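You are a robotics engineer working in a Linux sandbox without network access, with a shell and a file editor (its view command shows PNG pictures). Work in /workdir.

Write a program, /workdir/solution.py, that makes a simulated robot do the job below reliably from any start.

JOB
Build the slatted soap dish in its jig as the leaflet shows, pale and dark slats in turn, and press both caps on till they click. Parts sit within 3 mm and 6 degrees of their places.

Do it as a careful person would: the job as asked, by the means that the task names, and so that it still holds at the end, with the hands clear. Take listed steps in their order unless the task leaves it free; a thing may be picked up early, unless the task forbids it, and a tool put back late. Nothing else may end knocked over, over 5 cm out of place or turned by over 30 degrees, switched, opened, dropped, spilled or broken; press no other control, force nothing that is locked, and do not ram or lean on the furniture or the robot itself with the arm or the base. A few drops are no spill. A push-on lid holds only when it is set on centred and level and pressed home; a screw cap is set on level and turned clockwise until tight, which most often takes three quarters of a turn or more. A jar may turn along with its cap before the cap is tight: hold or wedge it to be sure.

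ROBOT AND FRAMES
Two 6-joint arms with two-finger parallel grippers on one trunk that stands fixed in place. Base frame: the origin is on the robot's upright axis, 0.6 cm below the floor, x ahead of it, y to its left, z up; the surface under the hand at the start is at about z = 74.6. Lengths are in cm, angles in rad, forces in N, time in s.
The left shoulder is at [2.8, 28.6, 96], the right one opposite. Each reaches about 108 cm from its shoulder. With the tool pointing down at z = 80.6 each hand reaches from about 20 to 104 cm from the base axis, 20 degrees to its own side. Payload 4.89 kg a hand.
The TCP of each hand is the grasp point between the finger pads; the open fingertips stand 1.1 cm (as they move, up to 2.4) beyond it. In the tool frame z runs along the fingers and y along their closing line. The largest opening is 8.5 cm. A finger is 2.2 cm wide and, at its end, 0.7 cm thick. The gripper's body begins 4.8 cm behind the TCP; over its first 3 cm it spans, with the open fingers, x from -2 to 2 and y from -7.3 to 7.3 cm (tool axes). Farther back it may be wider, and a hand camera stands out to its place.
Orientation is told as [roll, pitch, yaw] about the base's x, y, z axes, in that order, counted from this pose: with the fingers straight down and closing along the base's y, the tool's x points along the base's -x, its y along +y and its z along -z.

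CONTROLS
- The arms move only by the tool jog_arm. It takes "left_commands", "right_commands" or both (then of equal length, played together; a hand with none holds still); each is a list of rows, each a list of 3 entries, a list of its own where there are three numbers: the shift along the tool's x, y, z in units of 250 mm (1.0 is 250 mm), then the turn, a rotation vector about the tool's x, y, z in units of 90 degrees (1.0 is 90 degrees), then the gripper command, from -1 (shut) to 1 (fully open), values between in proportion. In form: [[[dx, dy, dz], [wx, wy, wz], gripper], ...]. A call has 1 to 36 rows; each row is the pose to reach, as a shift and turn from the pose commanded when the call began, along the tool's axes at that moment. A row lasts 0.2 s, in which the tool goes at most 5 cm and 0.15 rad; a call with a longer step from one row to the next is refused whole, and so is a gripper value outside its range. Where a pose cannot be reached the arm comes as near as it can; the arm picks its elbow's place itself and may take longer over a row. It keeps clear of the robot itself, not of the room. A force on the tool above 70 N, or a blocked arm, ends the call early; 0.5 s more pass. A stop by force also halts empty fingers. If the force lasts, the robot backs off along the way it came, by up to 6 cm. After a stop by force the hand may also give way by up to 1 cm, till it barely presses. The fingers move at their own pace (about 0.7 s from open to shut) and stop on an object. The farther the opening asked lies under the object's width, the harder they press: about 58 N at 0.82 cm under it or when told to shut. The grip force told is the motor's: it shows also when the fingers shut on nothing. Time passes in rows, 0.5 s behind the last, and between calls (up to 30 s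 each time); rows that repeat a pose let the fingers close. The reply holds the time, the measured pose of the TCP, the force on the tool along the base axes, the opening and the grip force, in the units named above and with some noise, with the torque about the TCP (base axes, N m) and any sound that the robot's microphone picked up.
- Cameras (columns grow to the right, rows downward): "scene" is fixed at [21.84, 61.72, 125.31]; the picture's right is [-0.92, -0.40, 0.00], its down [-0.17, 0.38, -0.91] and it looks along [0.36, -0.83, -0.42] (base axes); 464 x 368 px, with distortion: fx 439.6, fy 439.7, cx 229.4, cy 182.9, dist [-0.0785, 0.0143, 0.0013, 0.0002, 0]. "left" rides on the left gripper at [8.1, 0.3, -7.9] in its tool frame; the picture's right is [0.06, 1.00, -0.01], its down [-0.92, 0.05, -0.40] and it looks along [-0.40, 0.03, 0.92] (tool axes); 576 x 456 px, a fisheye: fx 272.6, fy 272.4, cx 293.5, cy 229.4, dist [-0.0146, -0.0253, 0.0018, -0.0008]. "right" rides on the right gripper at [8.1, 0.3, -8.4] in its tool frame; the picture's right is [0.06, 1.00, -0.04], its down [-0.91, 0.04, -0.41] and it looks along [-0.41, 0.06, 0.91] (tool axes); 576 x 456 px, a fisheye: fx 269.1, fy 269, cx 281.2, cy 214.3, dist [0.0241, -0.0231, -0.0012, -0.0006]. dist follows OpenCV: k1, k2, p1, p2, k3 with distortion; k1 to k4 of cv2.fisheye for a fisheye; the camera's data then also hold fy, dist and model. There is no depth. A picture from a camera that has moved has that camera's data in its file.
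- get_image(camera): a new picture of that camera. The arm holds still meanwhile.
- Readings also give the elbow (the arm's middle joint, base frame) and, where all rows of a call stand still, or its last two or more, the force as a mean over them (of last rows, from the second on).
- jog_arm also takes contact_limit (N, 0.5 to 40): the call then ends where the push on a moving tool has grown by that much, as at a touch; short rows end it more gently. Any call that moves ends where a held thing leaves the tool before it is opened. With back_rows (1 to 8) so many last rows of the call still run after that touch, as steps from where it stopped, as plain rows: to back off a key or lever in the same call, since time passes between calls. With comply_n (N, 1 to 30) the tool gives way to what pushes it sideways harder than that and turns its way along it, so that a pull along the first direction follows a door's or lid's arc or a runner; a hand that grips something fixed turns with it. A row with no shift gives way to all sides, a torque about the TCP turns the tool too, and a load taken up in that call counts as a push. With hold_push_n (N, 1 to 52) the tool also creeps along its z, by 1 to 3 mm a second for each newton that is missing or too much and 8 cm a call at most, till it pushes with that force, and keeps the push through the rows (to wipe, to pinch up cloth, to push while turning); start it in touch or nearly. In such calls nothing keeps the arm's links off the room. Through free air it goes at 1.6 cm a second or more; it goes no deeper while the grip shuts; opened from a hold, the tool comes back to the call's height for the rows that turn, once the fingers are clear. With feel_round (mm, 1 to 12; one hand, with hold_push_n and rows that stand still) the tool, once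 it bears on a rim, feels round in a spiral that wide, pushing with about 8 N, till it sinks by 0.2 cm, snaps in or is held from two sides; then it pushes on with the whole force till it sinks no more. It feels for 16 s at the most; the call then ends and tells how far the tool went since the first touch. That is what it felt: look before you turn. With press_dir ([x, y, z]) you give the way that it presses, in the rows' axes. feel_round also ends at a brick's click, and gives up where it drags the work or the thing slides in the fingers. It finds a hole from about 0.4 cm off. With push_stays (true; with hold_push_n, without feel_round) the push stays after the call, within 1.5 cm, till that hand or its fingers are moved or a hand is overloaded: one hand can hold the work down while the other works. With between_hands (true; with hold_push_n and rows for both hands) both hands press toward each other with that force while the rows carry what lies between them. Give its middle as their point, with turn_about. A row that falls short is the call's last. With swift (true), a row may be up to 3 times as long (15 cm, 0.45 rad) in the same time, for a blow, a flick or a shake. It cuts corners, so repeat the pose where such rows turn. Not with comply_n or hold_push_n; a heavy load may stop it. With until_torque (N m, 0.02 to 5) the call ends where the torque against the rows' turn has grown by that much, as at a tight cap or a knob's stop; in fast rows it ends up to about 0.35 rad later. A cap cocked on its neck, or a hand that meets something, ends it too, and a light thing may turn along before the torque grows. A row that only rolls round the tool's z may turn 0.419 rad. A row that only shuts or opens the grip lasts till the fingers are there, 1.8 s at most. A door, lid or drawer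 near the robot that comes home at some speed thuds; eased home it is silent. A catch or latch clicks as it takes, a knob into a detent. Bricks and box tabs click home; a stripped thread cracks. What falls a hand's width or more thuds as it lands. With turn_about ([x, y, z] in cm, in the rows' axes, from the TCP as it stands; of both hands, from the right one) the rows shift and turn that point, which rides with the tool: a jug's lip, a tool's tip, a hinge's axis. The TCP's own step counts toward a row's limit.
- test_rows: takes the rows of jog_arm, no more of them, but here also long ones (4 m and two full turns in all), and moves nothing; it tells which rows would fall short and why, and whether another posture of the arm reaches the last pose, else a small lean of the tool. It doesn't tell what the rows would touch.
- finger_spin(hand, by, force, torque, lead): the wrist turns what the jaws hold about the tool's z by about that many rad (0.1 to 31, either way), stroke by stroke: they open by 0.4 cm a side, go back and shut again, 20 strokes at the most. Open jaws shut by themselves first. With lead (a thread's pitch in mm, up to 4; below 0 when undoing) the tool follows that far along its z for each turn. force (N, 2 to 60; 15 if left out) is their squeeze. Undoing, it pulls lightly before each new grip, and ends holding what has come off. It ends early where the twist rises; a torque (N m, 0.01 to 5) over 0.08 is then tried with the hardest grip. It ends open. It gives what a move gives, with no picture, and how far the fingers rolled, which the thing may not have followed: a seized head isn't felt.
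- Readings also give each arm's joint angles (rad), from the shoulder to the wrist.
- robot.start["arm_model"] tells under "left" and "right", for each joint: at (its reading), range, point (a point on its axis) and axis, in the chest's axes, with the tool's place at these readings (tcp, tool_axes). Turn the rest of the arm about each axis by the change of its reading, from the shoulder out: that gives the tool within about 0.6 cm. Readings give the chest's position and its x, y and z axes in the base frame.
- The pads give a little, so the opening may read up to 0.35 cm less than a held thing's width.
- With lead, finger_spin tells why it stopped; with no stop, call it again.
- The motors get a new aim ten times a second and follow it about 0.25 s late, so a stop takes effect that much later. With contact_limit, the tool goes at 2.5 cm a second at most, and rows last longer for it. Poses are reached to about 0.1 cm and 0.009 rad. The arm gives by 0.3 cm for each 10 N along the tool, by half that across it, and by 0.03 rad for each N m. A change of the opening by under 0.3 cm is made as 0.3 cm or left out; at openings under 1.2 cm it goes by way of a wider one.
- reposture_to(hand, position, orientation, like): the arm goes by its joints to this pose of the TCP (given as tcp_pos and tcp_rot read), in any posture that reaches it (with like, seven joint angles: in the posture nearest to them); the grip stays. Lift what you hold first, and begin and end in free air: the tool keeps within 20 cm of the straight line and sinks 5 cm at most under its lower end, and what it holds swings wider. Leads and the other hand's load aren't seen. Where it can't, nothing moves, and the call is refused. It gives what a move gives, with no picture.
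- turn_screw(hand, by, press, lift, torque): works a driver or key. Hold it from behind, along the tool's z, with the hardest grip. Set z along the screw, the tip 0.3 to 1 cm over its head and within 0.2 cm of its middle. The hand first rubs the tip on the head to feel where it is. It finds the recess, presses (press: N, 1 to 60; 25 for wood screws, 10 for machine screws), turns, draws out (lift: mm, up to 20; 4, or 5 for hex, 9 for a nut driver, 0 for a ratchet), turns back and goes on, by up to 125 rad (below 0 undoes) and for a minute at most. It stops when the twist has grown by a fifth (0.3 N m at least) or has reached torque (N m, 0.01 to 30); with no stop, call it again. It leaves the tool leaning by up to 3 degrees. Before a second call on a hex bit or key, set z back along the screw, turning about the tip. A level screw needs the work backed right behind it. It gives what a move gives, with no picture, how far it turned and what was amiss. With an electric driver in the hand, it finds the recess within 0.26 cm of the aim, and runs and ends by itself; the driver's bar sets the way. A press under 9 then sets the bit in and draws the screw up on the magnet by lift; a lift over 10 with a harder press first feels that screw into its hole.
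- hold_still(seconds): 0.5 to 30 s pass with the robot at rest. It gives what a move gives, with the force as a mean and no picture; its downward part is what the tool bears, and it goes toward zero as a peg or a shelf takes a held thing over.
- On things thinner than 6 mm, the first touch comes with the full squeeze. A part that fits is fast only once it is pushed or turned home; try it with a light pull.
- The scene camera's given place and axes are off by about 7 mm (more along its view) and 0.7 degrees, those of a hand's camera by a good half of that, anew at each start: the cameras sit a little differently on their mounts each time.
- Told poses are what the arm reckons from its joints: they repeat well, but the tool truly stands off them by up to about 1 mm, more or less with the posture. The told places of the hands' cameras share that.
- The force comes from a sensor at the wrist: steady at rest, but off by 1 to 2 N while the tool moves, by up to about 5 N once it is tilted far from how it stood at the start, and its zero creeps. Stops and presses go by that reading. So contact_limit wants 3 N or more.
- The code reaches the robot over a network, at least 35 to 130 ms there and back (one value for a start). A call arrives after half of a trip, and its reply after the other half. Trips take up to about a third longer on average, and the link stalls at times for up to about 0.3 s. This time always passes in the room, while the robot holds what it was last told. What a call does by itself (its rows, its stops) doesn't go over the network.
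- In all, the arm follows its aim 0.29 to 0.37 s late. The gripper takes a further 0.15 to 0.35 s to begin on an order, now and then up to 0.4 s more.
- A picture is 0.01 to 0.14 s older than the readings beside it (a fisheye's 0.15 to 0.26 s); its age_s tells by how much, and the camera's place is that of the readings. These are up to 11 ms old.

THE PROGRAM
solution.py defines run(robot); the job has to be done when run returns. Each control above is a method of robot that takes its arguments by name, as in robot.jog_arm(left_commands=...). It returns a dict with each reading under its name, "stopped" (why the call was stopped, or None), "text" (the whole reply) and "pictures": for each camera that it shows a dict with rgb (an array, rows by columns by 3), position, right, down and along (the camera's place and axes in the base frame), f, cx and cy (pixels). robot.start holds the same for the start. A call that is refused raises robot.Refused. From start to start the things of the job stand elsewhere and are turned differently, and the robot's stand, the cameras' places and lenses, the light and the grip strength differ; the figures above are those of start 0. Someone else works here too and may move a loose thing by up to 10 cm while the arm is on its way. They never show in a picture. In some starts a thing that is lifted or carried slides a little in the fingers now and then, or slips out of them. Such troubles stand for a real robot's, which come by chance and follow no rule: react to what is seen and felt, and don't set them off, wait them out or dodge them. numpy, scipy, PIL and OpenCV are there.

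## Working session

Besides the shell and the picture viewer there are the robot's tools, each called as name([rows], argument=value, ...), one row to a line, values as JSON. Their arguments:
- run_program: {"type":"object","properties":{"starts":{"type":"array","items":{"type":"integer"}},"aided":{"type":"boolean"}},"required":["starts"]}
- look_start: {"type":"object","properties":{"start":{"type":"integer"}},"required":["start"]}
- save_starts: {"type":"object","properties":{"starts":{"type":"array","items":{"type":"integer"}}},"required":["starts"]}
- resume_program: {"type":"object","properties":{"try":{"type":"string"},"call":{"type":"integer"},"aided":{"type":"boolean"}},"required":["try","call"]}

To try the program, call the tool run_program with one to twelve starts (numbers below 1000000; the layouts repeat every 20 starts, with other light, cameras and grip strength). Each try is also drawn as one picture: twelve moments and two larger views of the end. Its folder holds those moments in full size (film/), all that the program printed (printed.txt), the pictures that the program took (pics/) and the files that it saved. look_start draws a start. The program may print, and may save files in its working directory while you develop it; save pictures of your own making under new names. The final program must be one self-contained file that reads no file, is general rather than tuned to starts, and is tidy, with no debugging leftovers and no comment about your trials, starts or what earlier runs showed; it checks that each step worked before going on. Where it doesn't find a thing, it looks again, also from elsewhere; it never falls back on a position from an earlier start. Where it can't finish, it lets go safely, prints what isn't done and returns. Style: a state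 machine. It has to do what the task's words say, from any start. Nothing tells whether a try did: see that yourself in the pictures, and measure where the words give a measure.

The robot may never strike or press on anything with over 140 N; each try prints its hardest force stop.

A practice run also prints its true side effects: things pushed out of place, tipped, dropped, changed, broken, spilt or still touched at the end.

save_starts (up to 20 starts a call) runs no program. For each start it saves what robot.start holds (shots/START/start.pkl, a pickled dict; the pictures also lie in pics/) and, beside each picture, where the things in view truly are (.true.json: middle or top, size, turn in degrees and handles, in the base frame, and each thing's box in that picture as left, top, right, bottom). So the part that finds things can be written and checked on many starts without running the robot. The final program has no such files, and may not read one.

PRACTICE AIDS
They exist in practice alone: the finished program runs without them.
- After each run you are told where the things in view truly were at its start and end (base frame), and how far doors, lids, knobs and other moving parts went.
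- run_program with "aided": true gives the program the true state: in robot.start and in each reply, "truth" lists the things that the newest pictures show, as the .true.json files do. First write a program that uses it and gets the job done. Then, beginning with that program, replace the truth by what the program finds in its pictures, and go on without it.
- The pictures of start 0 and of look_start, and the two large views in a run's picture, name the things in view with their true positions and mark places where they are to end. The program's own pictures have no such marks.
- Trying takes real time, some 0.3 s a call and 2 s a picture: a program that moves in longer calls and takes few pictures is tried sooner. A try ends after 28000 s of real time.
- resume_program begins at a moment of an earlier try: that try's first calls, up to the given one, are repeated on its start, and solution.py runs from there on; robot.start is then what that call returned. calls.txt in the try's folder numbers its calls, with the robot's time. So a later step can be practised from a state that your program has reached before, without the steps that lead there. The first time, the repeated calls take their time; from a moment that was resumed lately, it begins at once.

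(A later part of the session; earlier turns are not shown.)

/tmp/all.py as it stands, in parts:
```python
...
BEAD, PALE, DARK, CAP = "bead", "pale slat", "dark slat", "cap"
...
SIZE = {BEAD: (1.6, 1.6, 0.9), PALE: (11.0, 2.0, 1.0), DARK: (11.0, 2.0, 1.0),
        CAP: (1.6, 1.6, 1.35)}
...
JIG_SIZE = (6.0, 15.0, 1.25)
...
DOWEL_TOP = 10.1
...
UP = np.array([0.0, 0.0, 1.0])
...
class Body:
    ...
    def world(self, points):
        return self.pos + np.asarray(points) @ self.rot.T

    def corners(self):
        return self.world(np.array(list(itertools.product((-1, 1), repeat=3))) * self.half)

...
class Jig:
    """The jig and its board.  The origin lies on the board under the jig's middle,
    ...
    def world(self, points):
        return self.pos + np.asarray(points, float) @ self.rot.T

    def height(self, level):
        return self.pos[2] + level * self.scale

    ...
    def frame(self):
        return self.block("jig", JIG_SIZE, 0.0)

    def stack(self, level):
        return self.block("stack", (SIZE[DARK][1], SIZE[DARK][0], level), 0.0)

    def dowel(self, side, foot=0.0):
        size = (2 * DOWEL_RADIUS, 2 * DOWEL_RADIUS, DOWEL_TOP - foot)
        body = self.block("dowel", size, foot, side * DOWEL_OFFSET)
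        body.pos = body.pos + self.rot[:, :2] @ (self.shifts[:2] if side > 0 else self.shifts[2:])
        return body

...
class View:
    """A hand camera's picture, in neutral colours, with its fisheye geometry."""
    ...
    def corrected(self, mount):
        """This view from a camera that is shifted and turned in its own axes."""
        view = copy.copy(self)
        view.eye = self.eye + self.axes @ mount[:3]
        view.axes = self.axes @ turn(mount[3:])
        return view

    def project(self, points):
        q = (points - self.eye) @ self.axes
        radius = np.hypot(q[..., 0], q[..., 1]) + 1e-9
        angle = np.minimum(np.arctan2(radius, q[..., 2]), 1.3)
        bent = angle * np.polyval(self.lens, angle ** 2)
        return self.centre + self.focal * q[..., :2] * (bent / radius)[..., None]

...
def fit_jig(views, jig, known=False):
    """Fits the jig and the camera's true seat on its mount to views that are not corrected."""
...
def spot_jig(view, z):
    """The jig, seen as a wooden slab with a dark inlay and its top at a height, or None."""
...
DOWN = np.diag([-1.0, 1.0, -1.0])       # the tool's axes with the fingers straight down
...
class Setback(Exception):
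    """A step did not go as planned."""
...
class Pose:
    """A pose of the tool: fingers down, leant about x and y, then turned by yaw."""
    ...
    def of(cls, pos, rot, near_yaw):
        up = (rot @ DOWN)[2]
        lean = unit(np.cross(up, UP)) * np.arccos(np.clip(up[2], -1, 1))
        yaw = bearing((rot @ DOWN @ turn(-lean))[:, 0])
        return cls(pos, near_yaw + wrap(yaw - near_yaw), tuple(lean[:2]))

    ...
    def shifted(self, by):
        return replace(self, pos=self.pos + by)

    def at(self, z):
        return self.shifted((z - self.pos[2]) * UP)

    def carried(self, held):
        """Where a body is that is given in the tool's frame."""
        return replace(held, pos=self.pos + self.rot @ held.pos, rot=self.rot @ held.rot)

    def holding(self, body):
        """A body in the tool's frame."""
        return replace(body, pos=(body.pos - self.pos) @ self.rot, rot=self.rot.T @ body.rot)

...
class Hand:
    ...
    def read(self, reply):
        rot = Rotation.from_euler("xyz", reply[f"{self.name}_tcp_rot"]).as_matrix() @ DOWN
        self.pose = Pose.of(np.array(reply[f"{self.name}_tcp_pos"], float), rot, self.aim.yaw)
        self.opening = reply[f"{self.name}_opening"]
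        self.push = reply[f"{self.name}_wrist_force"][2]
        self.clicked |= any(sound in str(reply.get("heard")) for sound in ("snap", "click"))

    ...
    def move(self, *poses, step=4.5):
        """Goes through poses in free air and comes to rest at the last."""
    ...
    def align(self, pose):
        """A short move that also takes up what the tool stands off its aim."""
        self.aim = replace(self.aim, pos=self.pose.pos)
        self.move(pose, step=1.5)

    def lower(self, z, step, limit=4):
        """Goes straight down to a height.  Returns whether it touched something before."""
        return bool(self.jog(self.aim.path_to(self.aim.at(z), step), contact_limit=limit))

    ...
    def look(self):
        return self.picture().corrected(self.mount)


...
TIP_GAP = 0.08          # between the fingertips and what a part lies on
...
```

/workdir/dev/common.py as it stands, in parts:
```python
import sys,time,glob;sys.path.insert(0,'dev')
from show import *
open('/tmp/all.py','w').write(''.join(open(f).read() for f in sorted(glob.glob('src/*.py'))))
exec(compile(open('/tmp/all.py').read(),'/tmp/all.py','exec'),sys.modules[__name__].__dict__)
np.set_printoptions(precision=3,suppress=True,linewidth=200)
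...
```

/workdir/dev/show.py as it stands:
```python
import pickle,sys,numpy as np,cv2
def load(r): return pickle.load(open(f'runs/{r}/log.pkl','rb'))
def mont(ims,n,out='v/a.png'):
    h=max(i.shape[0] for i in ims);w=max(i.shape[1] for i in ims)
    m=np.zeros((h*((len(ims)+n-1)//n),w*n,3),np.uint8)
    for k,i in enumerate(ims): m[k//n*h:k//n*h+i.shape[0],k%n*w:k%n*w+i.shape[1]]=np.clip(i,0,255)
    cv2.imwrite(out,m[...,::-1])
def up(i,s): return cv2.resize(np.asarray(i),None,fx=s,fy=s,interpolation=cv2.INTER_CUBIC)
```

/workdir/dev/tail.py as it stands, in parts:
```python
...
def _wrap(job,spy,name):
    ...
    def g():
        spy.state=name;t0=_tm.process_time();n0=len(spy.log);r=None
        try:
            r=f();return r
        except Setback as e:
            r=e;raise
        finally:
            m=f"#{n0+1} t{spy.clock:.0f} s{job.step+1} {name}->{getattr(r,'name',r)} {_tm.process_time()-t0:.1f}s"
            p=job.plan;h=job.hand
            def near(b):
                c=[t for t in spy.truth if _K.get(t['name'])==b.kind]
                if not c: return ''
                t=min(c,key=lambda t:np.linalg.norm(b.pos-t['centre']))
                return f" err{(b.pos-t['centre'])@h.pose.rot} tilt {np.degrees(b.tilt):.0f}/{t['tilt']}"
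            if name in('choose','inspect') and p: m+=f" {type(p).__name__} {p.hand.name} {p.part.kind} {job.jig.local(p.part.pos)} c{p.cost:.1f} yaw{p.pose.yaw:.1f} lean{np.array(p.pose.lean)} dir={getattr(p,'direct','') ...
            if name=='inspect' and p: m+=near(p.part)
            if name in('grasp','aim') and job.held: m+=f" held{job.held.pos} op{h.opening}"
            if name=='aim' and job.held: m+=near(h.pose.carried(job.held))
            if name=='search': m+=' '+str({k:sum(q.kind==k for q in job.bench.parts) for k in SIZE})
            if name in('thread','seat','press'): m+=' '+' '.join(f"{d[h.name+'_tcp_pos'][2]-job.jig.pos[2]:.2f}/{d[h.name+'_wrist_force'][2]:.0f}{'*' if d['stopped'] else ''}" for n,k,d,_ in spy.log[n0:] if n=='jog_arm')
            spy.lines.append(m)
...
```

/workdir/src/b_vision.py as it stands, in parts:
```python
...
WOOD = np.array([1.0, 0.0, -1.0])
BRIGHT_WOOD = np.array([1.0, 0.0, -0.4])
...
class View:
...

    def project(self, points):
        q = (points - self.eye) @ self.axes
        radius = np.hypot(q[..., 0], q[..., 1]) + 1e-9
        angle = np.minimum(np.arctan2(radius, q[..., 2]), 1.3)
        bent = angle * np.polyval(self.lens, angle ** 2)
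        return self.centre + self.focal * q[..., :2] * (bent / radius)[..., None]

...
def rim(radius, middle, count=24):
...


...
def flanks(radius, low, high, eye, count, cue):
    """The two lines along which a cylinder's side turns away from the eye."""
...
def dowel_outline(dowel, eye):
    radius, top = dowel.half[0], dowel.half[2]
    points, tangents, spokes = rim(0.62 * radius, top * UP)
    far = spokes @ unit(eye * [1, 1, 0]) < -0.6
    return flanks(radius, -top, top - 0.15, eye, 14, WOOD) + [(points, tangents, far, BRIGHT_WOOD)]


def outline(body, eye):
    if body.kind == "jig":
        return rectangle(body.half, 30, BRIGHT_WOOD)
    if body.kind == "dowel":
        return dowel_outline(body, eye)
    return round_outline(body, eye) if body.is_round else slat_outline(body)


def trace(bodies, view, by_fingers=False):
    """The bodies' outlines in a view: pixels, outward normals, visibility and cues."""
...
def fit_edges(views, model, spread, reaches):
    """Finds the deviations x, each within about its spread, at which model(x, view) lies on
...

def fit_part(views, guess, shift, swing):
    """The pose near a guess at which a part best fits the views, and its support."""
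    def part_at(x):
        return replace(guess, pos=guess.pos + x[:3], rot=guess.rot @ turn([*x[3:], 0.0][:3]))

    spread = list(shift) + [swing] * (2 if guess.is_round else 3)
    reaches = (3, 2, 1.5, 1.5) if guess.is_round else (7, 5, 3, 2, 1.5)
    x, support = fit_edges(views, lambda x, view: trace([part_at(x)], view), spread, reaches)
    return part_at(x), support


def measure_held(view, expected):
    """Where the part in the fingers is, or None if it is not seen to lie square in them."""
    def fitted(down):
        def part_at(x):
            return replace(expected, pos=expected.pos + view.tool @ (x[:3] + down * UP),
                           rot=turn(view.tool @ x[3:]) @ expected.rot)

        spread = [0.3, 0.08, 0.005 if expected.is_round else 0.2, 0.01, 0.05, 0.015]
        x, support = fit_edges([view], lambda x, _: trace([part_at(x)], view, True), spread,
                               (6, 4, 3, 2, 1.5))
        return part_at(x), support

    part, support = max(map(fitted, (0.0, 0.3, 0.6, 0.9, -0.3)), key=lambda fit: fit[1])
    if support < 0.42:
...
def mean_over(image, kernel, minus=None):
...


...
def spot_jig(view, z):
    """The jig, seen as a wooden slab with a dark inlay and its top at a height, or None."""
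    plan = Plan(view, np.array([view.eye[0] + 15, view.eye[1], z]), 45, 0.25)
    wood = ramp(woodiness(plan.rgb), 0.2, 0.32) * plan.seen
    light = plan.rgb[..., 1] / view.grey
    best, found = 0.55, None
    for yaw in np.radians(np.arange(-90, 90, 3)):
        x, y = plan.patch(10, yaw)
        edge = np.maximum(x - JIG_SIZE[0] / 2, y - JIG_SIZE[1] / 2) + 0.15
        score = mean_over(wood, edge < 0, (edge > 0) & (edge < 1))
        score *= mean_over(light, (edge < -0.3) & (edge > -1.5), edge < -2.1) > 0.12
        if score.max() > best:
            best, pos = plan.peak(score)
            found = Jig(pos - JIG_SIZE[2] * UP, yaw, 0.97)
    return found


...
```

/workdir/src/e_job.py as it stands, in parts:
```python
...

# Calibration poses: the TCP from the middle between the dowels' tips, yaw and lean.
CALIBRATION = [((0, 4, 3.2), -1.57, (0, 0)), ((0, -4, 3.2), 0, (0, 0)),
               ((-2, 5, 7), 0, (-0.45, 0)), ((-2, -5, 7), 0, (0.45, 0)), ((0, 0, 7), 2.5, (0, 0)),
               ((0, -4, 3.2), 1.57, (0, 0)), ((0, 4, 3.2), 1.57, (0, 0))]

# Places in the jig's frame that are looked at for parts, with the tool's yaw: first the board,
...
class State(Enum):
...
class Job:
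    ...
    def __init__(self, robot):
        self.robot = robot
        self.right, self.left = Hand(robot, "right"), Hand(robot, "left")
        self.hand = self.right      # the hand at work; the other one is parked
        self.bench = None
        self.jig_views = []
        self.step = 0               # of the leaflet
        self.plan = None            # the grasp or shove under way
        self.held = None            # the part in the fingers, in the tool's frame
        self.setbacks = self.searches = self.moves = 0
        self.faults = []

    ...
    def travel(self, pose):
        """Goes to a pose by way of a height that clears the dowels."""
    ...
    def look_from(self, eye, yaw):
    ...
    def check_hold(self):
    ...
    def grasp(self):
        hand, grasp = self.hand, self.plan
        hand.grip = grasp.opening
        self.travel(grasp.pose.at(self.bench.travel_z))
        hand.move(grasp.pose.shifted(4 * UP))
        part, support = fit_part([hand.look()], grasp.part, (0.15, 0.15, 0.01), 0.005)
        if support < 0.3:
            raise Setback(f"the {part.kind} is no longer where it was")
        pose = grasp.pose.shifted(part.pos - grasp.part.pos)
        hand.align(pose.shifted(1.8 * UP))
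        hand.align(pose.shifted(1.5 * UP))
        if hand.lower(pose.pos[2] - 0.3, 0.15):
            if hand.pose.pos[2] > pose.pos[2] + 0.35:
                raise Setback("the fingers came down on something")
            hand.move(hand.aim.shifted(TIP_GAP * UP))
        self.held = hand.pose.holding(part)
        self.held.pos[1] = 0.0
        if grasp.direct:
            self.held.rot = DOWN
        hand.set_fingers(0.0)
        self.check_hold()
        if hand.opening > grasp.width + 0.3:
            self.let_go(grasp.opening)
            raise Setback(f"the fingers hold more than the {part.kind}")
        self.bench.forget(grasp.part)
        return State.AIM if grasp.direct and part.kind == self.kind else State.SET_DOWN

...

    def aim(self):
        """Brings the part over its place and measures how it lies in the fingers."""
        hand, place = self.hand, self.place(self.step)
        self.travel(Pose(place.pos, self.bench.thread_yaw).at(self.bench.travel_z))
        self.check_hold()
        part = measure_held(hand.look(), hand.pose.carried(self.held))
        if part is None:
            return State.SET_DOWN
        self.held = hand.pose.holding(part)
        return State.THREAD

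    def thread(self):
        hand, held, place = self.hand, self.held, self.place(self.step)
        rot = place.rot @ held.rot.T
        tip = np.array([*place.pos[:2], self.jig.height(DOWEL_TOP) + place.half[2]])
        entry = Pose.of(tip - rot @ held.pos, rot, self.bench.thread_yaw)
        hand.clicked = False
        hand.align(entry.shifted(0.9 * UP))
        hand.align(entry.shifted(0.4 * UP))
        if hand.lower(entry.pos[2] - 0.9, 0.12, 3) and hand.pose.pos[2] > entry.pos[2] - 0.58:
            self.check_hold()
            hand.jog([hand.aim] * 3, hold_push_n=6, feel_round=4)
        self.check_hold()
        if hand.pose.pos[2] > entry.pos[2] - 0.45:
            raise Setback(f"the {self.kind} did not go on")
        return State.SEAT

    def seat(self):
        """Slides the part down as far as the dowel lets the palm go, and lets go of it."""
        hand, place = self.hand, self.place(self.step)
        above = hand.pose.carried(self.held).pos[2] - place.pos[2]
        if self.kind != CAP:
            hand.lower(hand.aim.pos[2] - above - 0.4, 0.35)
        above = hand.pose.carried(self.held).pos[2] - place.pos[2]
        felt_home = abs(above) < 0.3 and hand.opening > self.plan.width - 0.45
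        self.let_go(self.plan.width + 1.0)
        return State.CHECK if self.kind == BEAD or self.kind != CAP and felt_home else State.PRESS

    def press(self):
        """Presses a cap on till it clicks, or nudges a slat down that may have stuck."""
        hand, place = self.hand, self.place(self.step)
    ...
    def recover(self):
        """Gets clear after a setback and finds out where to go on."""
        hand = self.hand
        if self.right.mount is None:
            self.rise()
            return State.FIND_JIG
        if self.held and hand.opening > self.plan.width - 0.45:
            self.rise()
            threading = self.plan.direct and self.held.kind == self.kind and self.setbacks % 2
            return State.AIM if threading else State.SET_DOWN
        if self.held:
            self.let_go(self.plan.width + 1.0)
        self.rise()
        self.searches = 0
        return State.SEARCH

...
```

```bash
cd /workdir; grep -v -E "choose|check" runs/010_start34/trace.txt | sed 's/Grasp right //; s/lean\[[ -]*0\. *-*0\. *\] dir=True//' | cut -c1-170
```

```text
#1 t12 s1 find_jig->CALIBRATE 3.1s
#10 t36 s1 calibrate->SEARCH 0.9s
#25 t54 s1 search->CHOOSE 2.4s {'bead': 8, 'pale slat': 2, 'dark slat': 2, 'cap': 2}
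#37 t60 s1 inspect->GRASP 1.0s bead [-10.87  -2.08   0.41] c0.0 yaw1.6  err[ 0.01 -0.02  0.02] tilt 0/0
#41 t74 s1 grasp->AIM 0.0s held[-0.05  0.    2.03] op1.44
#49 t77 s1 aim->THREAD 0.1s held[-0.07 -0.04  2.03] op1.44 err[-0.06 -0.03 -0.05] tilt 2/0
#51 t82 s1 thread->SEAT 0.0s 12.73/0 12.30/-0 10.90/-0
#54 t91 s1 seat->CHECK 0.0s 4.54/1* 4.54/0 14.37/-1
#59 t98 s2 inspect->GRASP 1.0s bead [ 3.2  10.99  0.37] c0.0 yaw1.6  err[-0.01 -0.04  0.07] tilt 0/0
#63 t111 s2 grasp->AIM 0.0s held[0.02 0.   2.07] op1.48
#71 t114 s2 aim->THREAD 0.1s held[ 0.02 -0.01  2.07] op1.48 err[-0.05 -0.02  0.04] tilt 2/0
#73 t120 s2 thread->SEAT 0.0s 12.82/0 12.32/0 11.03/0
#76 t128 s2 seat->CHECK 0.0s 4.53/1* 4.53/-0 14.42/-1
#81 t135 s3 inspect->GRASP 0.4s pale slat [11.61 -2.6   0.43] c0.1 yaw2.3  err[-0.01 -0.01  0.01] tilt 0/0
#85 t148 s3 grasp->AIM 0.1s held[0.03 0.   2.01] op1.87
#93 t151 s3 aim->THREAD 0.1s held[-0.01 -0.03  2.04] op1.87 err[-0.1  -0.04  0.04] tilt 1/0
#95 t157 s3 thread->SEAT 0.0s 12.81/-0 12.26/0 10.94/-1
#98 t165 s3 seat->CHECK 0.0s 4.75/1* 4.75/-0 14.44/-0
#103 t172 s4 inspect->GRASP 1.2s bead [11.71  9.25  0.35] c0.0 yaw1.6  err[-0.07  0.02  0.08] tilt 0/0
#107 t186 s4 grasp->AIM 0.0s held[-0.02  0.    2.09] op1.4
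#115 t189 s4 aim->THREAD 0.1s held[-0.04 -0.03  2.09] op1.4 err[-0.13  0.06  0.01] tilt 1/0
      #120 stopped in row 3 (right hand): it sank and bears again, or is held from two sides; the commanded pose is now the measured one heard=None feel
#117 t206 s4 thread->SEAT 0.0s 12.82/-0 12.30/0 11.59/0* 5.69/0*
#121 t210 s4 seat->CHECK 0.0s 5.69/2* 5.69/-0 14.37/-1
#126 t217 s5 inspect->GRASP 0.7s bead [-5.04 17.26  0.38] c0.0 yaw1.6  err[ 0.01 -0.04  0.06] tilt 0/0
#130 t230 s5 grasp->AIM 0.0s held[-0.04  0.    2.07] op1.4
#138 t233 s5 aim->THREAD 0.2s held[-0.04 -0.03  2.07] op1.4 err[-0.05  0.04  0.03] tilt 2/0
      #143 None heard=None feel
#140 t263 s5 thread->SEAT 0.1s 12.78/0 12.30/-0 11.75/0* 5.68/4
#144 t267 s5 seat->CHECK 0.0s 5.70/1* 5.63/-0 14.38/-0
#151 t275 s6 inspect->GRASP 0.5s dark slat [-9.73  5.39  0.44] c0.1 yaw0.6  err[-0.02  0.07 -0.  ] tilt 0/0
#155 t288 s6 grasp->AIM 0.1s held[0.01 0.   2.01] op1.87
#163 t291 s6 aim->THREAD 0.1s held[ 0.   -0.02  2.01] op1.87 err[-0.06  0.06  0.05] tilt 1/1
      #168 None heard=None feel
#165 t316 s6 thread->SEAT 0.1s 12.77/0 12.24/1 11.83/1* 6.47/6
#169 t321 s6 seat->CHECK 0.0s 6.49/2* 6.49/1 14.34/-1
#174 t327 s7 inspect->GRASP 0.7s bead [ 0.28 22.15  0.38] c0.0 yaw1.6  err[-0.04 -0.    0.05] tilt 0/0
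#178 t331 s7 grasp->the bead is no longer where it was 0.0s
#181 t332 s7 recover->SEARCH 0.0s
#182 t349 s7 search->CHOOSE 2.1s {'bead': 3, 'pale slat': 1, 'dark slat': 1, 'cap': 2}
#194 t355 s7 inspect->CHOOSE 1.0s bead [-5.04 18.64  0.42] c0.0 yaw1.6  err[-0.07 -0.02  0.02] tilt 0/0
#198 t359 s7 inspect->GRASP 0.6s bead [-4.98 18.64  0.39] c0.0 yaw1.6  err[-0.07 -0.08  0.04] tilt 0/0
#202 t372 s7 grasp->AIM 0.0s held[-0.03  0.    2.05] op1.44
#210 t376 s7 aim->THREAD 0.1s held[-0.01 -0.04  2.05] op1.44 err[-0.06  0.    0.02] tilt 2/0
      #215 None heard=None feel
#212 t401 s7 thread->SEAT 0.1s 12.83/0 12.18/0 11.69/1* 7.44/4
#216 t406 s7 seat->CHECK 0.0s 7.46/2* 7.36/0 14.37/0
#221 t412 s8 inspect->GRASP 1.0s bead [-14.34  24.57   0.38] c0.0 yaw1.6  err[0.01 0.05 0.06] tilt 0/0
#225 t426 s8 grasp->AIM 0.1s held[0.13 0.   2.08] op1.48
#233 t430 s8 aim->THREAD 0.1s held[ 0.08 -0.01  2.08] op1.48 err[-0.16  0.    0.01] tilt 1/0
      #238 None heard=None feel
#235 t456 s8 thread->SEAT 0.1s 12.81/0 12.32/-0 11.64/0* 7.62/6
#239 t461 s8 seat->CHECK 0.0s 7.63/2* 7.55/0 14.35/-1
#244 t468 s9 inspect->GRASP 0.4s pale slat [-14.03 -18.29   0.42] c0.0 yaw1.8  err[-0.03 -0.05  0.01] tilt 0/0
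#248 t480 s9 grasp->AIM 0.1s held[0.08 0.   2.01] op1.87
#256 t484 s9 aim->THREAD 0.1s held[ 0.05 -0.03  1.99] op1.87 err[-0.05  0.05 -0.04] tilt 1/0
      #261 stopped in row 3 (right hand): it sank and bears again, or is held from two sides; the commanded pose is now the measured one heard=None feel
#258 t496 s9 thread->SEAT 0.0s 12.79/0 12.25/0 11.81/2* 8.25/1*
#262 t500 s9 seat->CHECK 0.0s 8.25/1* 8.25/-0 14.37/-1
#267 t507 s10 inspect->GRASP 0.6s bead [-3.4  30.83  0.37] c0.0 yaw1.6  err[-0.08 -0.02  0.06] tilt 0/0
#271 t520 s10 grasp->AIM 0.0s held[0.06 0.   2.08] op1.44
#279 t524 s10 aim->THREAD 0.1s held[ 0.   -0.01  2.08] op1.44 err[-0.05 -0.    0.05] tilt 2/0
      #284 None heard=None feel
#281 t548 s10 thread->SEAT 0.1s 12.81/-0 12.25/0 11.77/0* 9.19/5
#285 t553 s10 seat->CHECK 0.0s 9.21/2* 9.16/0 14.33/-0
#290 t559 s11 inspect->GRASP 0.6s bead [-11.69  35.23   0.32] c0.0 yaw1.6  err[0.02 0.01 0.12] tilt 0/0
#294 t572 s11 grasp->AIM 0.0s held[0.04 0.   2.16] op1.4
#302 t577 s11 aim->THREAD 0.1s held[ 0.02 -0.01  2.16] op1.4 err[-0.15 -0.03  0.09] tilt 1/0
      #308 stopped in row 3 (right hand): it sank and bears again, or is held from two sides; the commanded pose is now the measured one heard=None feel
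#305 t588 s11 thread->SEAT 0.0s 12.85/0 12.33/0 11.85/1* 9.19/1*
#309 t592 s11 seat->CHECK 0.0s 9.18/5 9.19/0 14.38/-0
#314 t599 s12 inspect->GRASP 0.5s dark slat [  4.79 -32.14   0.49] c0.0 yaw1.5 lean[0.   0.01] dir=True err[-0.01 -0.11 -0.06] tilt 1/0
#318 t610 s12 grasp->AIM 0.0s held[-0.06  0.    1.84] op1.87
#325 t614 s12 aim->THREAD 0.1s held[-0.16 -0.02  2.06] op1.87 err[-0.14  0.06  0.07] tilt 2/1
      #330 stopped in row 3 (right hand): it sank and bears again, or is held from two sides; the commanded pose is now the measured one heard=None feel
#327 t626 s12 thread->SEAT 0.0s 12.80/0 12.28/0 11.83/1* 9.95/2*
#331 t630 s12 seat->CHECK 0.0s 9.94/4 9.95/0 14.38/-0
#336 t637 s13 inspect->GRASP 0.7s cap [10.7  12.33  0.62] c0.0 yaw1.6  err[-0.04 -0.03  0.02] tilt 0/0
#340 t650 s13 grasp->AIM 0.0s held[0.07 0.   1.85] op1.48
#348 t653 s13 aim->THREAD 0.1s held[ 0.07 -0.02  1.85] op1.48 err[-0.1   0.    0.01] tilt 2/0
      #353 None heard=None feel
#350 t675 s13 thread->SEAT 0.1s 12.81/0 12.26/0 11.73/-0* 11.29/7
#354 t679 s13 seat->PRESS 0.0s 11.34/0 14.18/-1
      #365 None heard=snap 
#356 t694 s13 press->CHECK 0.1s 14.16/-0 14.16/-0 13.67/0 12.95/-0 12.38/1* 12.36/4 12.33/6 12.32/8 12.29/12 12.20/13 12.19/17 14.36/-0
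#370 t700 s14 inspect->GRASP 0.8s cap [-12.72  21.78   0.63] c0.0 yaw1.6  err[-0.03 -0.01  0.  ] tilt 0/0
#374 t713 s14 grasp->AIM 0.1s held[-0.    0.    1.84] op1.48
#382 t717 s14 aim->THREAD 0.1s held[ 0.02 -0.01  1.84] op1.48 err[-0.04  0.04 -0.03] tilt 2/0
      #387 None heard=None feel
#384 t739 s14 thread->SEAT 0.1s 12.77/1 12.27/0 11.71/0* 11.21/6
#388 t743 s14 seat->PRESS 0.0s 11.28/-0 14.20/-0
      #398 None heard=snap 
#390 t759 s14 press->CHECK 0.1s 14.21/-0 14.20/-0 13.69/-0 12.95/0 12.36/2* 12.34/5 12.32/7 12.33/9 12.22/11 12.21/12 12.21/14 12.20/18 14.43/-0
#405 t764 s15 finish->END 0.0s
```

View /workdir/runs/010_start34/film.png

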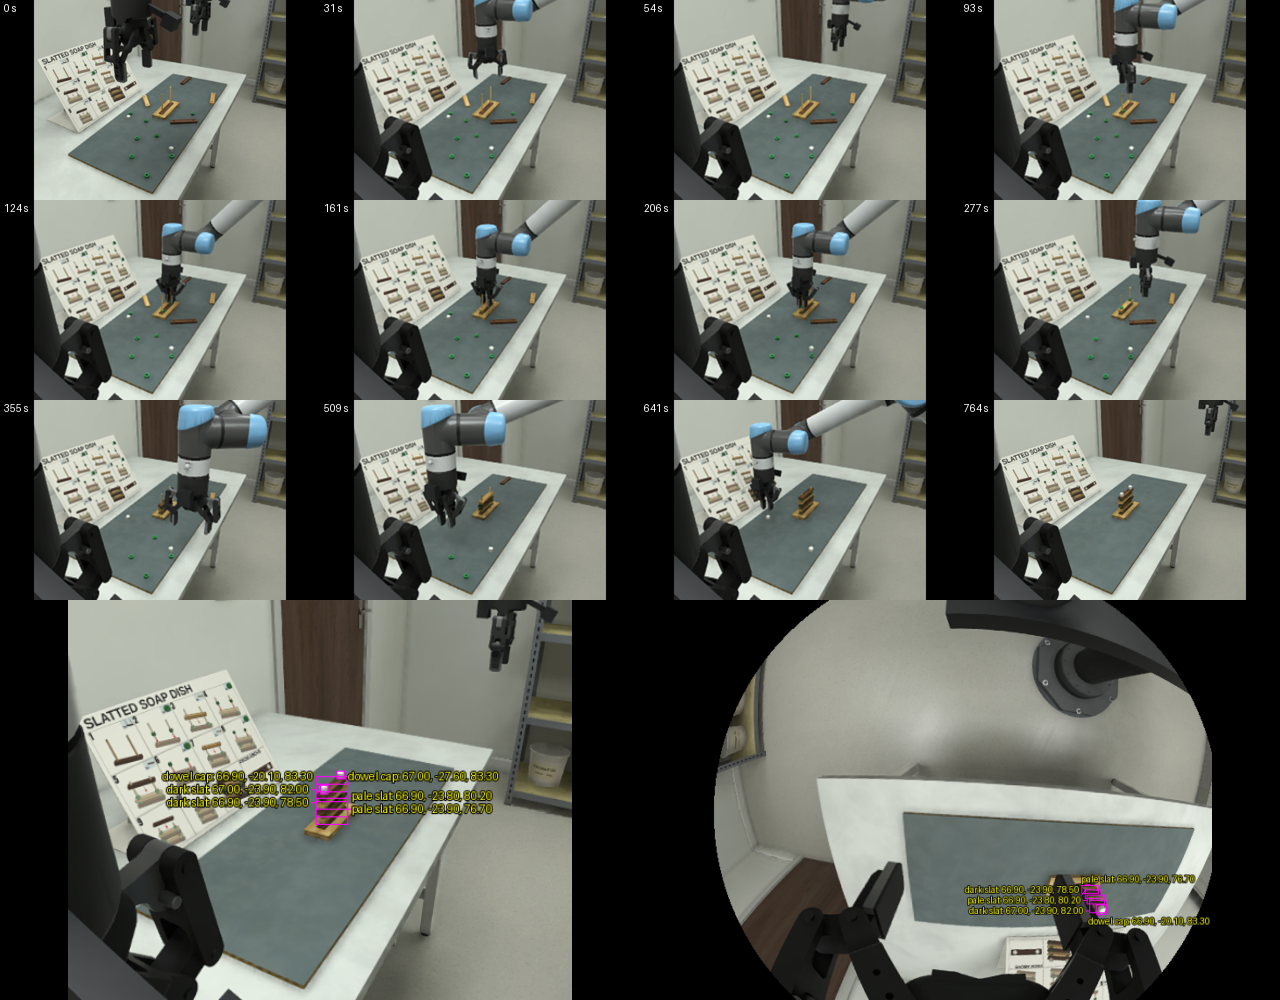

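```bash
cd /workdir; cat > dev/t11.py <<'E'
from common import *
L=load(sys.argv[1])['log'];last=None
for i,(n,kw,d,st) in enumerate(L,1):
    if n=='get_image':
        s=[(t['name'][:8],t['centre'],t['tilt']) for t in d['truth'] if 'dowelled' in t['name'] or 'board' in t['name']]
        if s!=last and len(s)==2: print(i,st,s);last=s
    elif int(sys.argv[2])<=i<=int(sys.argv[3]) and st in('aim','thread','seat'): print('  ',i,st,d['right_tcp_pos'],d['right_tcp_rot'],d['right_wrist_force'],d['right_opening'])
E
python dev/t11.py 010_start34 49 123
```

```text
3 find_jig [('dowelled', [66.9, -24.1, 78.9], 0), ('soap dis', [66.9, -24.1, 74.1], 0)]
   49 aim [66.78, -20.21, 88.38] [-0.003, 0.0, 1.583] [0.4, -0.7, -0.3] 1.44
   51 thread [66.89, -20.41, 86.7] [0.005, -0.033, 1.583] [0.8, -0.4, 0.0] 1.44
   52 thread [66.74, -20.35, 86.27] [0.005, -0.033, 1.583] [0.5, 0.0, -0.1] 1.44
   53 thread [66.76, -20.37, 84.87] [0.005, -0.033, 1.583] [0.6, -0.3, -0.4] 1.44
   54 seat [66.7, -20.39, 78.51] [0.005, -0.033, 1.583] [0.4, 0.2, 1.3] 1.44
   55 seat [66.7, -20.39, 78.51] [0.005, -0.033, 1.583] [0.3, 0.3, 0.2] 2.52
   56 seat [66.73, -20.4, 88.34] [0.005, -0.033, 1.583] [-0.1, -0.8, -0.8] 2.52
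58 check [('dowelled', [66.8, -24.1, 78.9], 0), ('soap dis', [66.9, -24.1, 74.1], 0)]
   71 aim [66.91, -27.73, 88.33] [0.0, 0.0, 1.58] [0.0, 0.7, -0.3] 1.48
   73 thread [66.9, -27.75, 86.79] [0.0, -0.032, 1.58] [0.2, -0.2, 0.0] 1.48
   74 thread [66.9, -27.76, 86.29] [0.0, -0.032, 1.58] [0.4, -0.4, 0.3] 1.48
   75 thread [66.88, -27.75, 85.0] [0.0, -0.032, 1.58] [0.2, -0.1, 0.0] 1.48
   76 seat [66.9, -27.73, 78.5] [0.0, -0.032, 1.58] [0.0, -1.1, 0.6] 1.48
   77 seat [66.89, -27.74, 78.5] [0.0, -0.032, 1.58] [0.1, -1.3, -0.1] 2.48
   78 seat [66.88, -27.79, 88.39] [0.0, -0.032, 1.58] [0.1, -0.3, -0.8] 2.48
   93 aim [66.8, -24.01, 88.4] [-0.002, 0.002, 1.589] [0.5, 0.1, -0.6] 1.87
   95 thread [66.88, -23.99, 86.78] [0.002, 0.012, 1.588] [0.6, -0.5, -0.5] 1.87
   96 thread [66.79, -24.04, 86.23] [0.002, 0.012, 1.588] [0.6, -0.5, 0.1] 1.87
   97 thread [66.83, -24.02, 84.91] [0.002, 0.012, 1.588] [0.3, -0.6, -0.7] 1.87
   98 seat [66.79, -23.96, 78.72] [0.002, 0.012, 1.588] [0.1, -0.8, 1.0] 1.87
   99 seat [66.79, -23.96, 78.72] [0.002, 0.012, 1.588] [-0.1, -0.9, -0.2] 2.88
   100 seat [66.8, -23.97, 88.41] [0.002, 0.012, 1.588] [0.1, -0.3, -0.4] 2.88
   115 aim [66.81, -20.21, 88.38] [0.001, -0.002, 1.579] [0.1, 0.0, -0.3] 1.4
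   117 thread [66.81, -20.37, 86.79] [0.0, -0.021, 1.579] [0.3, -0.4, -0.1] 1.4
   118 thread [66.81, -20.39, 86.27] [0.0, -0.021, 1.579] [0.0, -0.8, 0.4] 1.4
   119 thread [66.79, -20.34, 85.56] [0.0, -0.021, 1.579] [0.4, -0.7, 0.0] 1.4
   120 thread [66.84, -20.46, 79.66] [-0.005, -0.026, 1.581] [0.3, -1.2, 0.3] 1.4
   121 seat [66.85, -20.43, 79.66] [-0.005, -0.028, 1.581] [0.1, -1.0, 1.5] 1.4
   122 seat [66.85, -20.43, 79.66] [-0.005, -0.028, 1.581] [0.3, -0.8, -0.2] 2.52
   123 seat [66.77, -20.47, 88.34] [-0.005, -0.028, 1.581] [0.6, -0.8, -0.6] 2.52
125 check [('dowelled', [66.9, -24.2, 78.9], 0), ('soap dis', [66.8, -24.2, 74.1], 0)]
148 check [('dowelled', [66.9, -23.6, 78.9], 0), ('soap dis', [66.9, -23.6, 74.1], 0)]
164 aim [('dowelled', [66.9, -23.6, 78.9], 0), ('soap dis', [67.0, -23.6, 74.1], 0)]
173 check [('dowelled', [67.0, -23.9, 78.9], 0), ('soap dis', [67.0, -23.9, 74.1], 0)]
220 check [('dowelled', [66.9, -24.0, 78.9], 0), ('soap dis', [66.9, -24.0, 74.1], 0)]
243 check [('dowelled', [66.9, -23.8, 78.9], 0), ('soap dis', [66.9, -23.8, 74.1], 0)]
289 check [('dowelled', [67.0, -23.8, 78.9], 0), ('soap dis', [66.9, -23.9, 74.1], 0)]
313 check [('dowelled', [67.0, -23.9, 78.9], 0), ('soap dis', [66.9, -23.9, 74.1], 0)]
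335 check [('dowelled', [66.9, -23.9, 78.9], 0), ('soap dis', [66.9, -23.9, 74.1], 0)]
369 check [('dowelled', [67.0, -23.8, 78.9], 0), ('soap dis', [66.9, -23.9, 74.1], 0)]
404 check [('dowelled', [66.9, -23.8, 78.9], 0), ('soap dis', [66.9, -23.9, 74.1], 0)]
```

```bash
cd /workdir
cat > dev/replay.py <<'E'
from common import *
def views_of(run,hand='right'):
    D=load(run);out=[];last=D['start']
    for i,(n,kw,d,st) in enumerate(D['log'],1):
        if n=='jog_arm': last=d
        elif kw['camera']==hand:
            R=Rotation.from_euler('xyz',last[hand+'_tcp_rot']).as_matrix()@DOWN
            v=View(d['pictures'][hand],np.array(last[hand+'_tcp_pos']),R,last[hand+'_opening']);v.i=i;v.st=st;v.truth=d.get('truth');out.append(v)
    return out
def calib(V):
    C=[v for v in V if v.st in('find_jig','calibrate')]
    j=fit_jig(C[:4],spot_jig(C[3],76.0))[0]
    j,m,s=fit_jig(C,j);return j,m
E
cat > dev/t12.py <<'E'
from replay import *
V=views_of('010_start34');jig,m=calib(V);ims=[]
for v in [v for v in V if v.st=='aim']:
    c=v.corrected(m).project(v.tcp+v.tool@[0,0,5]).astype(int)
    ims.append(up(v.rgb[c[1]-90:c[1]+70,c[0]-55:c[0]+55],2))
mont(ims,7)
E
python dev/t12.py
```

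```text
(no output)
```

View /workdir/v/a.png

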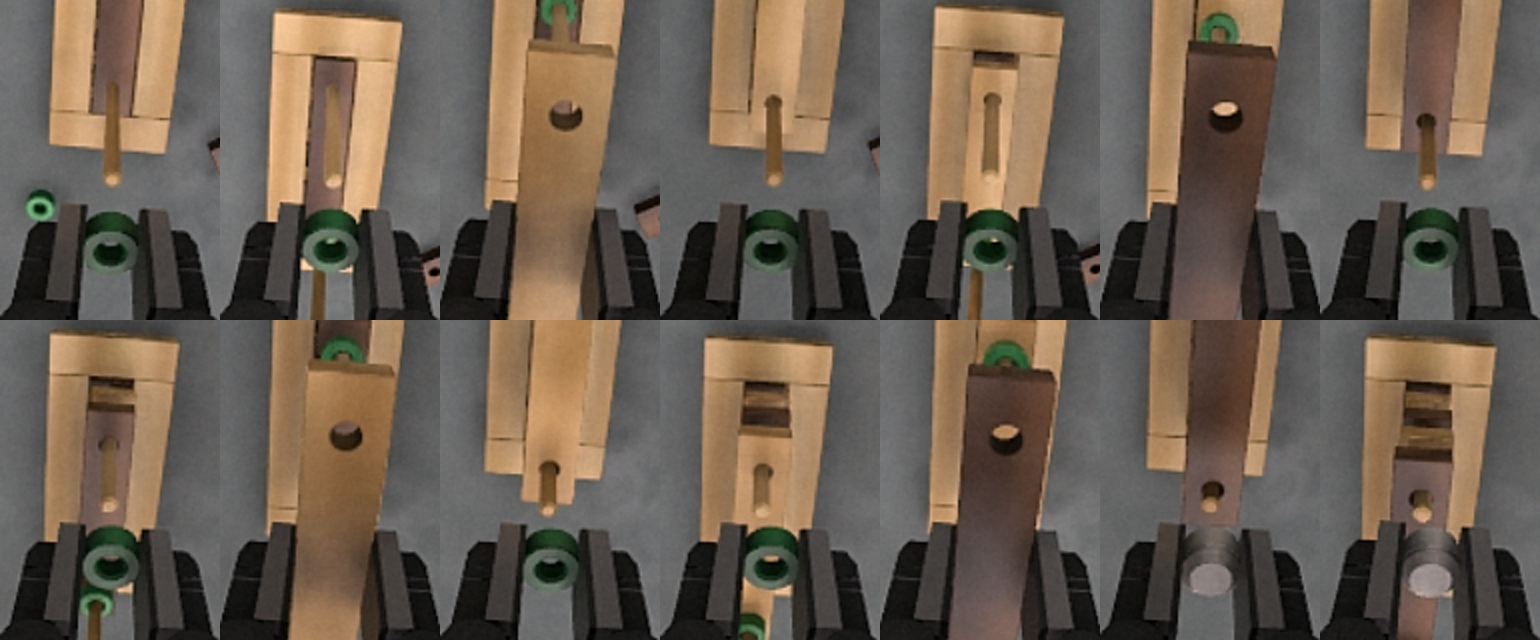

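```bash
cd /workdir; python - <<'E'
s=open('src/b_vision.py').read()
s=s.replace('''    def project(self, points):
''','''    def without(self, bodies, margin=0.25):
        """This view with the pixels left out that some bodies cover."""
        view = copy.copy(self)
        view.hidden = self.hidden.copy()
        for body in bodies:
            pixels = self.project(replace(body, half=body.half + margin).corners())
            cv2.fillConvexPoly(view.hidden, cv2.convexHull(pixels.astype(np.int32)), 1)
        return view

    def project(self, points):
''')
old=s[s.index("    points, tangents, spokes = rim(0.62"):s.index("def outline(")]
s=s.replace(old,'''    end = rim(0.75 * radius, (top - 0.03) * UP)
    return flanks(radius, -top, top - 0.15, eye, int(7 * top), WOOD) + [(*end[:2], True, BRIGHT_WOOD)]


''')
s=s.replace('''def fit_part(''','''def track_jig(view, jig, level):
    """The jig with its dowels where a view shows them now, or None.  The board slides easily."""
    def slid(x):
        return Jig(jig.pos + [*x[:2], 0.0], jig.yaw + x[2], jig.scale)

    def leant(x):
        return Jig(jig.pos, jig.yaw, jig.scale, x)

    def dowels(x, _):
        return trace([leant(x).dowel(side, np.clip(level + 0.2, 7.5, 9.4)) for side in (1, -1)], view)

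    x, frame_support = fit_edges([view.without([jig.stack(level)])], lambda x, v: trace([slid(x).frame()], v),
                                 (0.5, 0.5, 0.03), (10, 6, 3, 2, 1.5))
    jig = slid(x)
    x, dowel_support = fit_edges([view], dowels, [0.08] * 4, (4, 3, 2, 1.5))
    return leant(x) if frame_support > 0.5 and dowel_support > 0.3 else None


def fit_part(''')
s=s.replace('''        score *= mean_over(light, (edge < -0.3) & (edge > -1.5), edge < -2.1) > 0.12
''','''        score -= 0.1 * (mean_over(light, (edge < -0.3) & (edge > -1.5), edge < -2.1) < 0.12)
''')
s=s.replace('''                               (6, 4, 3, 2, 1.5))
        return part_at(x), support
''','''                               (6, 4, 3, 2, 1.5))
        x[4] *= abs(x[4]) > (0.1 if expected.is_round else 0.025)
        return part_at(x), support
''')
open('src/b_vision.py','w').write(s)

s=open('src/e_job.py').read()
old=s[s.index("    def aim(self):"):s.index("    def seat(self):")]
s=s.replace(old,'''    def aim(self):
        """Measures, from beside the jig, the part in the fingers and the dowels' tips."""
        hand, bench = self.hand, self.bench
        self.travel(Pose(self.jig.world(SIGHTING), bench.thread_yaw).at(bench.travel_z))
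        self.check_hold()
        view = hand.look()
        part = measure_held(view, hand.pose.carried(self.held))
        if part is None:
            return State.SET_DOWN
        self.held = hand.pose.holding(part)
        jig = track_jig(view.without([part]), self.jig, bench.level + SIZE[BEAD][2])
        if jig is None:
            view = self.look_from(self.jig.world([0, -2, 36]), bench.thread_yaw)
            found = view and spot_jig(view.without([hand.pose.carried(self.held)]), self.jig.height(JIG_SIZE[2]))
            if found:
                bench.jig = Jig([*found.pos[:2], self.jig.pos[2]], found.yaw, self.jig.scale)
            raise Setback("the dowels are not where they were")
        bench.jig = jig
        return State.THREAD

    def thread(self):
        """Sets the part over the dowel's tip; a light push lets the chamfers centre it."""
        hand, held, place = self.hand, self.held, self.place(self.step)
        rot = place.rot @ held.rot.T
        tip = np.array([*place.pos[:2], self.jig.height(DOWEL_TOP) + place.half[2]])
        tip += self.jig.rot @ RETRY_OFFSETS[self.misses % len(RETRY_OFFSETS)]
        entry = Pose.of(tip - rot @ held.pos, rot, self.bench.thread_yaw)
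        hand.clicked = False
        hand.move(entry.at(self.bench.travel_z), entry.shifted(1.2 * UP), step=2.0)
        hand.align(entry.shifted(0.8 * UP))
        hand.align(entry.shifted(0.4 * UP))
        for limit in (3, 7):
            if hand.pose.pos[2] > entry.pos[2] - 0.58:
                hand.lower(entry.pos[2] - 0.9, 0.12, limit)
                self.check_hold()
        if hand.pose.pos[2] > entry.pos[2] - 0.43:
            self.misses += 1
            raise Setback(f"the {self.kind} did not go on")
        return State.SEAT

''')
s=s.replace('''               ((0, -4, 3.2), 1.57, (0, 0)), ((0, 4, 3.2), 1.57, (0, 0))]
''','''               ((0, -4, 3.2), 1.57, (0, 0)), ((0, 4, 3.2), 1.57, (0, 0)), (SIGHTING, 1.57, (0, 0))]
''')
s=s.replace('''# Calibration poses:''','''# From here, beside the dowels' tips, both are in view while a part is held.
SIGHTING = (-5.0, 4.5, 5.0)
RETRY_OFFSETS = np.array([(0, 0, 0), (0, 0, 0), (0, 1, 0), (0, -1, 0), (1, 0, 0), (-1, 0, 0)]) * 0.16

# Calibration poses:''')
s=s.replace("self.setbacks = self.searches = self.moves = 0","self.setbacks = self.searches = self.moves = self.misses = 0")
s=s.replace("and self.held.kind == self.kind and self.setbacks % 2\n","and self.held.kind == self.kind and self.setbacks % 3\n")
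s=s.replace('''            hand.move(hand.aim.shifted(TIP_GAP * UP))
''','''            if part.tilt < 0.05:
                part.pos[2] += hand.pose.pos[2] + TIP_GAP - pose.pos[2]
            hand.move(hand.aim.shifted(TIP_GAP * UP))
''')
open('src/e_job.py','w').write(s)
s=open('dev/tail.py').read()
s=s.replace("            if name=='search'","""            if name in('aim','calibrate'): m+=f" jig{job.jig.pos[:2]} {job.jig.shifts} {[t['centre'][:2] for t in spy.truth if 'dowelled' in t['name']]}"
            if name=='search'""")
open('dev/tail.py','w').write(s)
E
python dev/t3.py | cut -c1-200; sed -n '/== start 6 /,/== start 7 /p' summ.txt | grep -E "bead|board|cap"
```

```text
   dowel cap [73.7, -16.8, 75.3] [1.6, 1.6, 1.3] -37.0 0 [74.6, 76.0] 
   dowel cap [88.7, -10.7, 75.3] [1.6, 1.6, 1.3] -7.0 0 [74.6, 76.0] 
   soap dish work board [82.3, -21.5, 74.8] [83.5, 33.8, 2.2] -94.0 0 [73.7, 75.9] 
   spacer bead [73.9, -28.5, 75.1] [1.6, 1.6, 0.9] -177.0 0 [74.6, 75.5] 
   spacer bead [75.9, -22.6, 75.1] [1.6, 1.6, 0.9] 89.0 0 [74.6, 75.5] 
   spacer bead [86.3, 9.1, 75.1] [1.6, 1.6, 0.9] -128.0 0 [74.6, 75.5] 
   spacer bead [86.5, -30.8, 75.1] [1.6, 1.6, 0.9] 172.0 0 [74.6, 75.5] 
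   spacer bead [86.5, -25.2, 75.1] [1.6, 1.6, 0.9] -140.0 0 [74.6, 75.5] 
   spacer bead [87.7, -19.6, 75.1] [1.6, 1.6, 0.9] -51.0 0 [74.6, 75.5] 
   spacer bead [88.6, -14.2, 75.1] [1.6, 1.6, 0.9] -4.0 0 [74.6, 75.5] 
   spacer bead [94.1, -9.4, 75.1] [1.6, 1.6, 0.9] 0.0 0 [74.6, 75.5] Traceback (most recent call last):
  File "/workdir/dev/t3.py", line 10, in <module>
    print(s,r and (r[0]-true)[:2].round(1),r2 and (r2[0]-true)[:2].round(1),end=' ')
                   ~^^^
TypeError: 'Jig' object is not subscriptable
```

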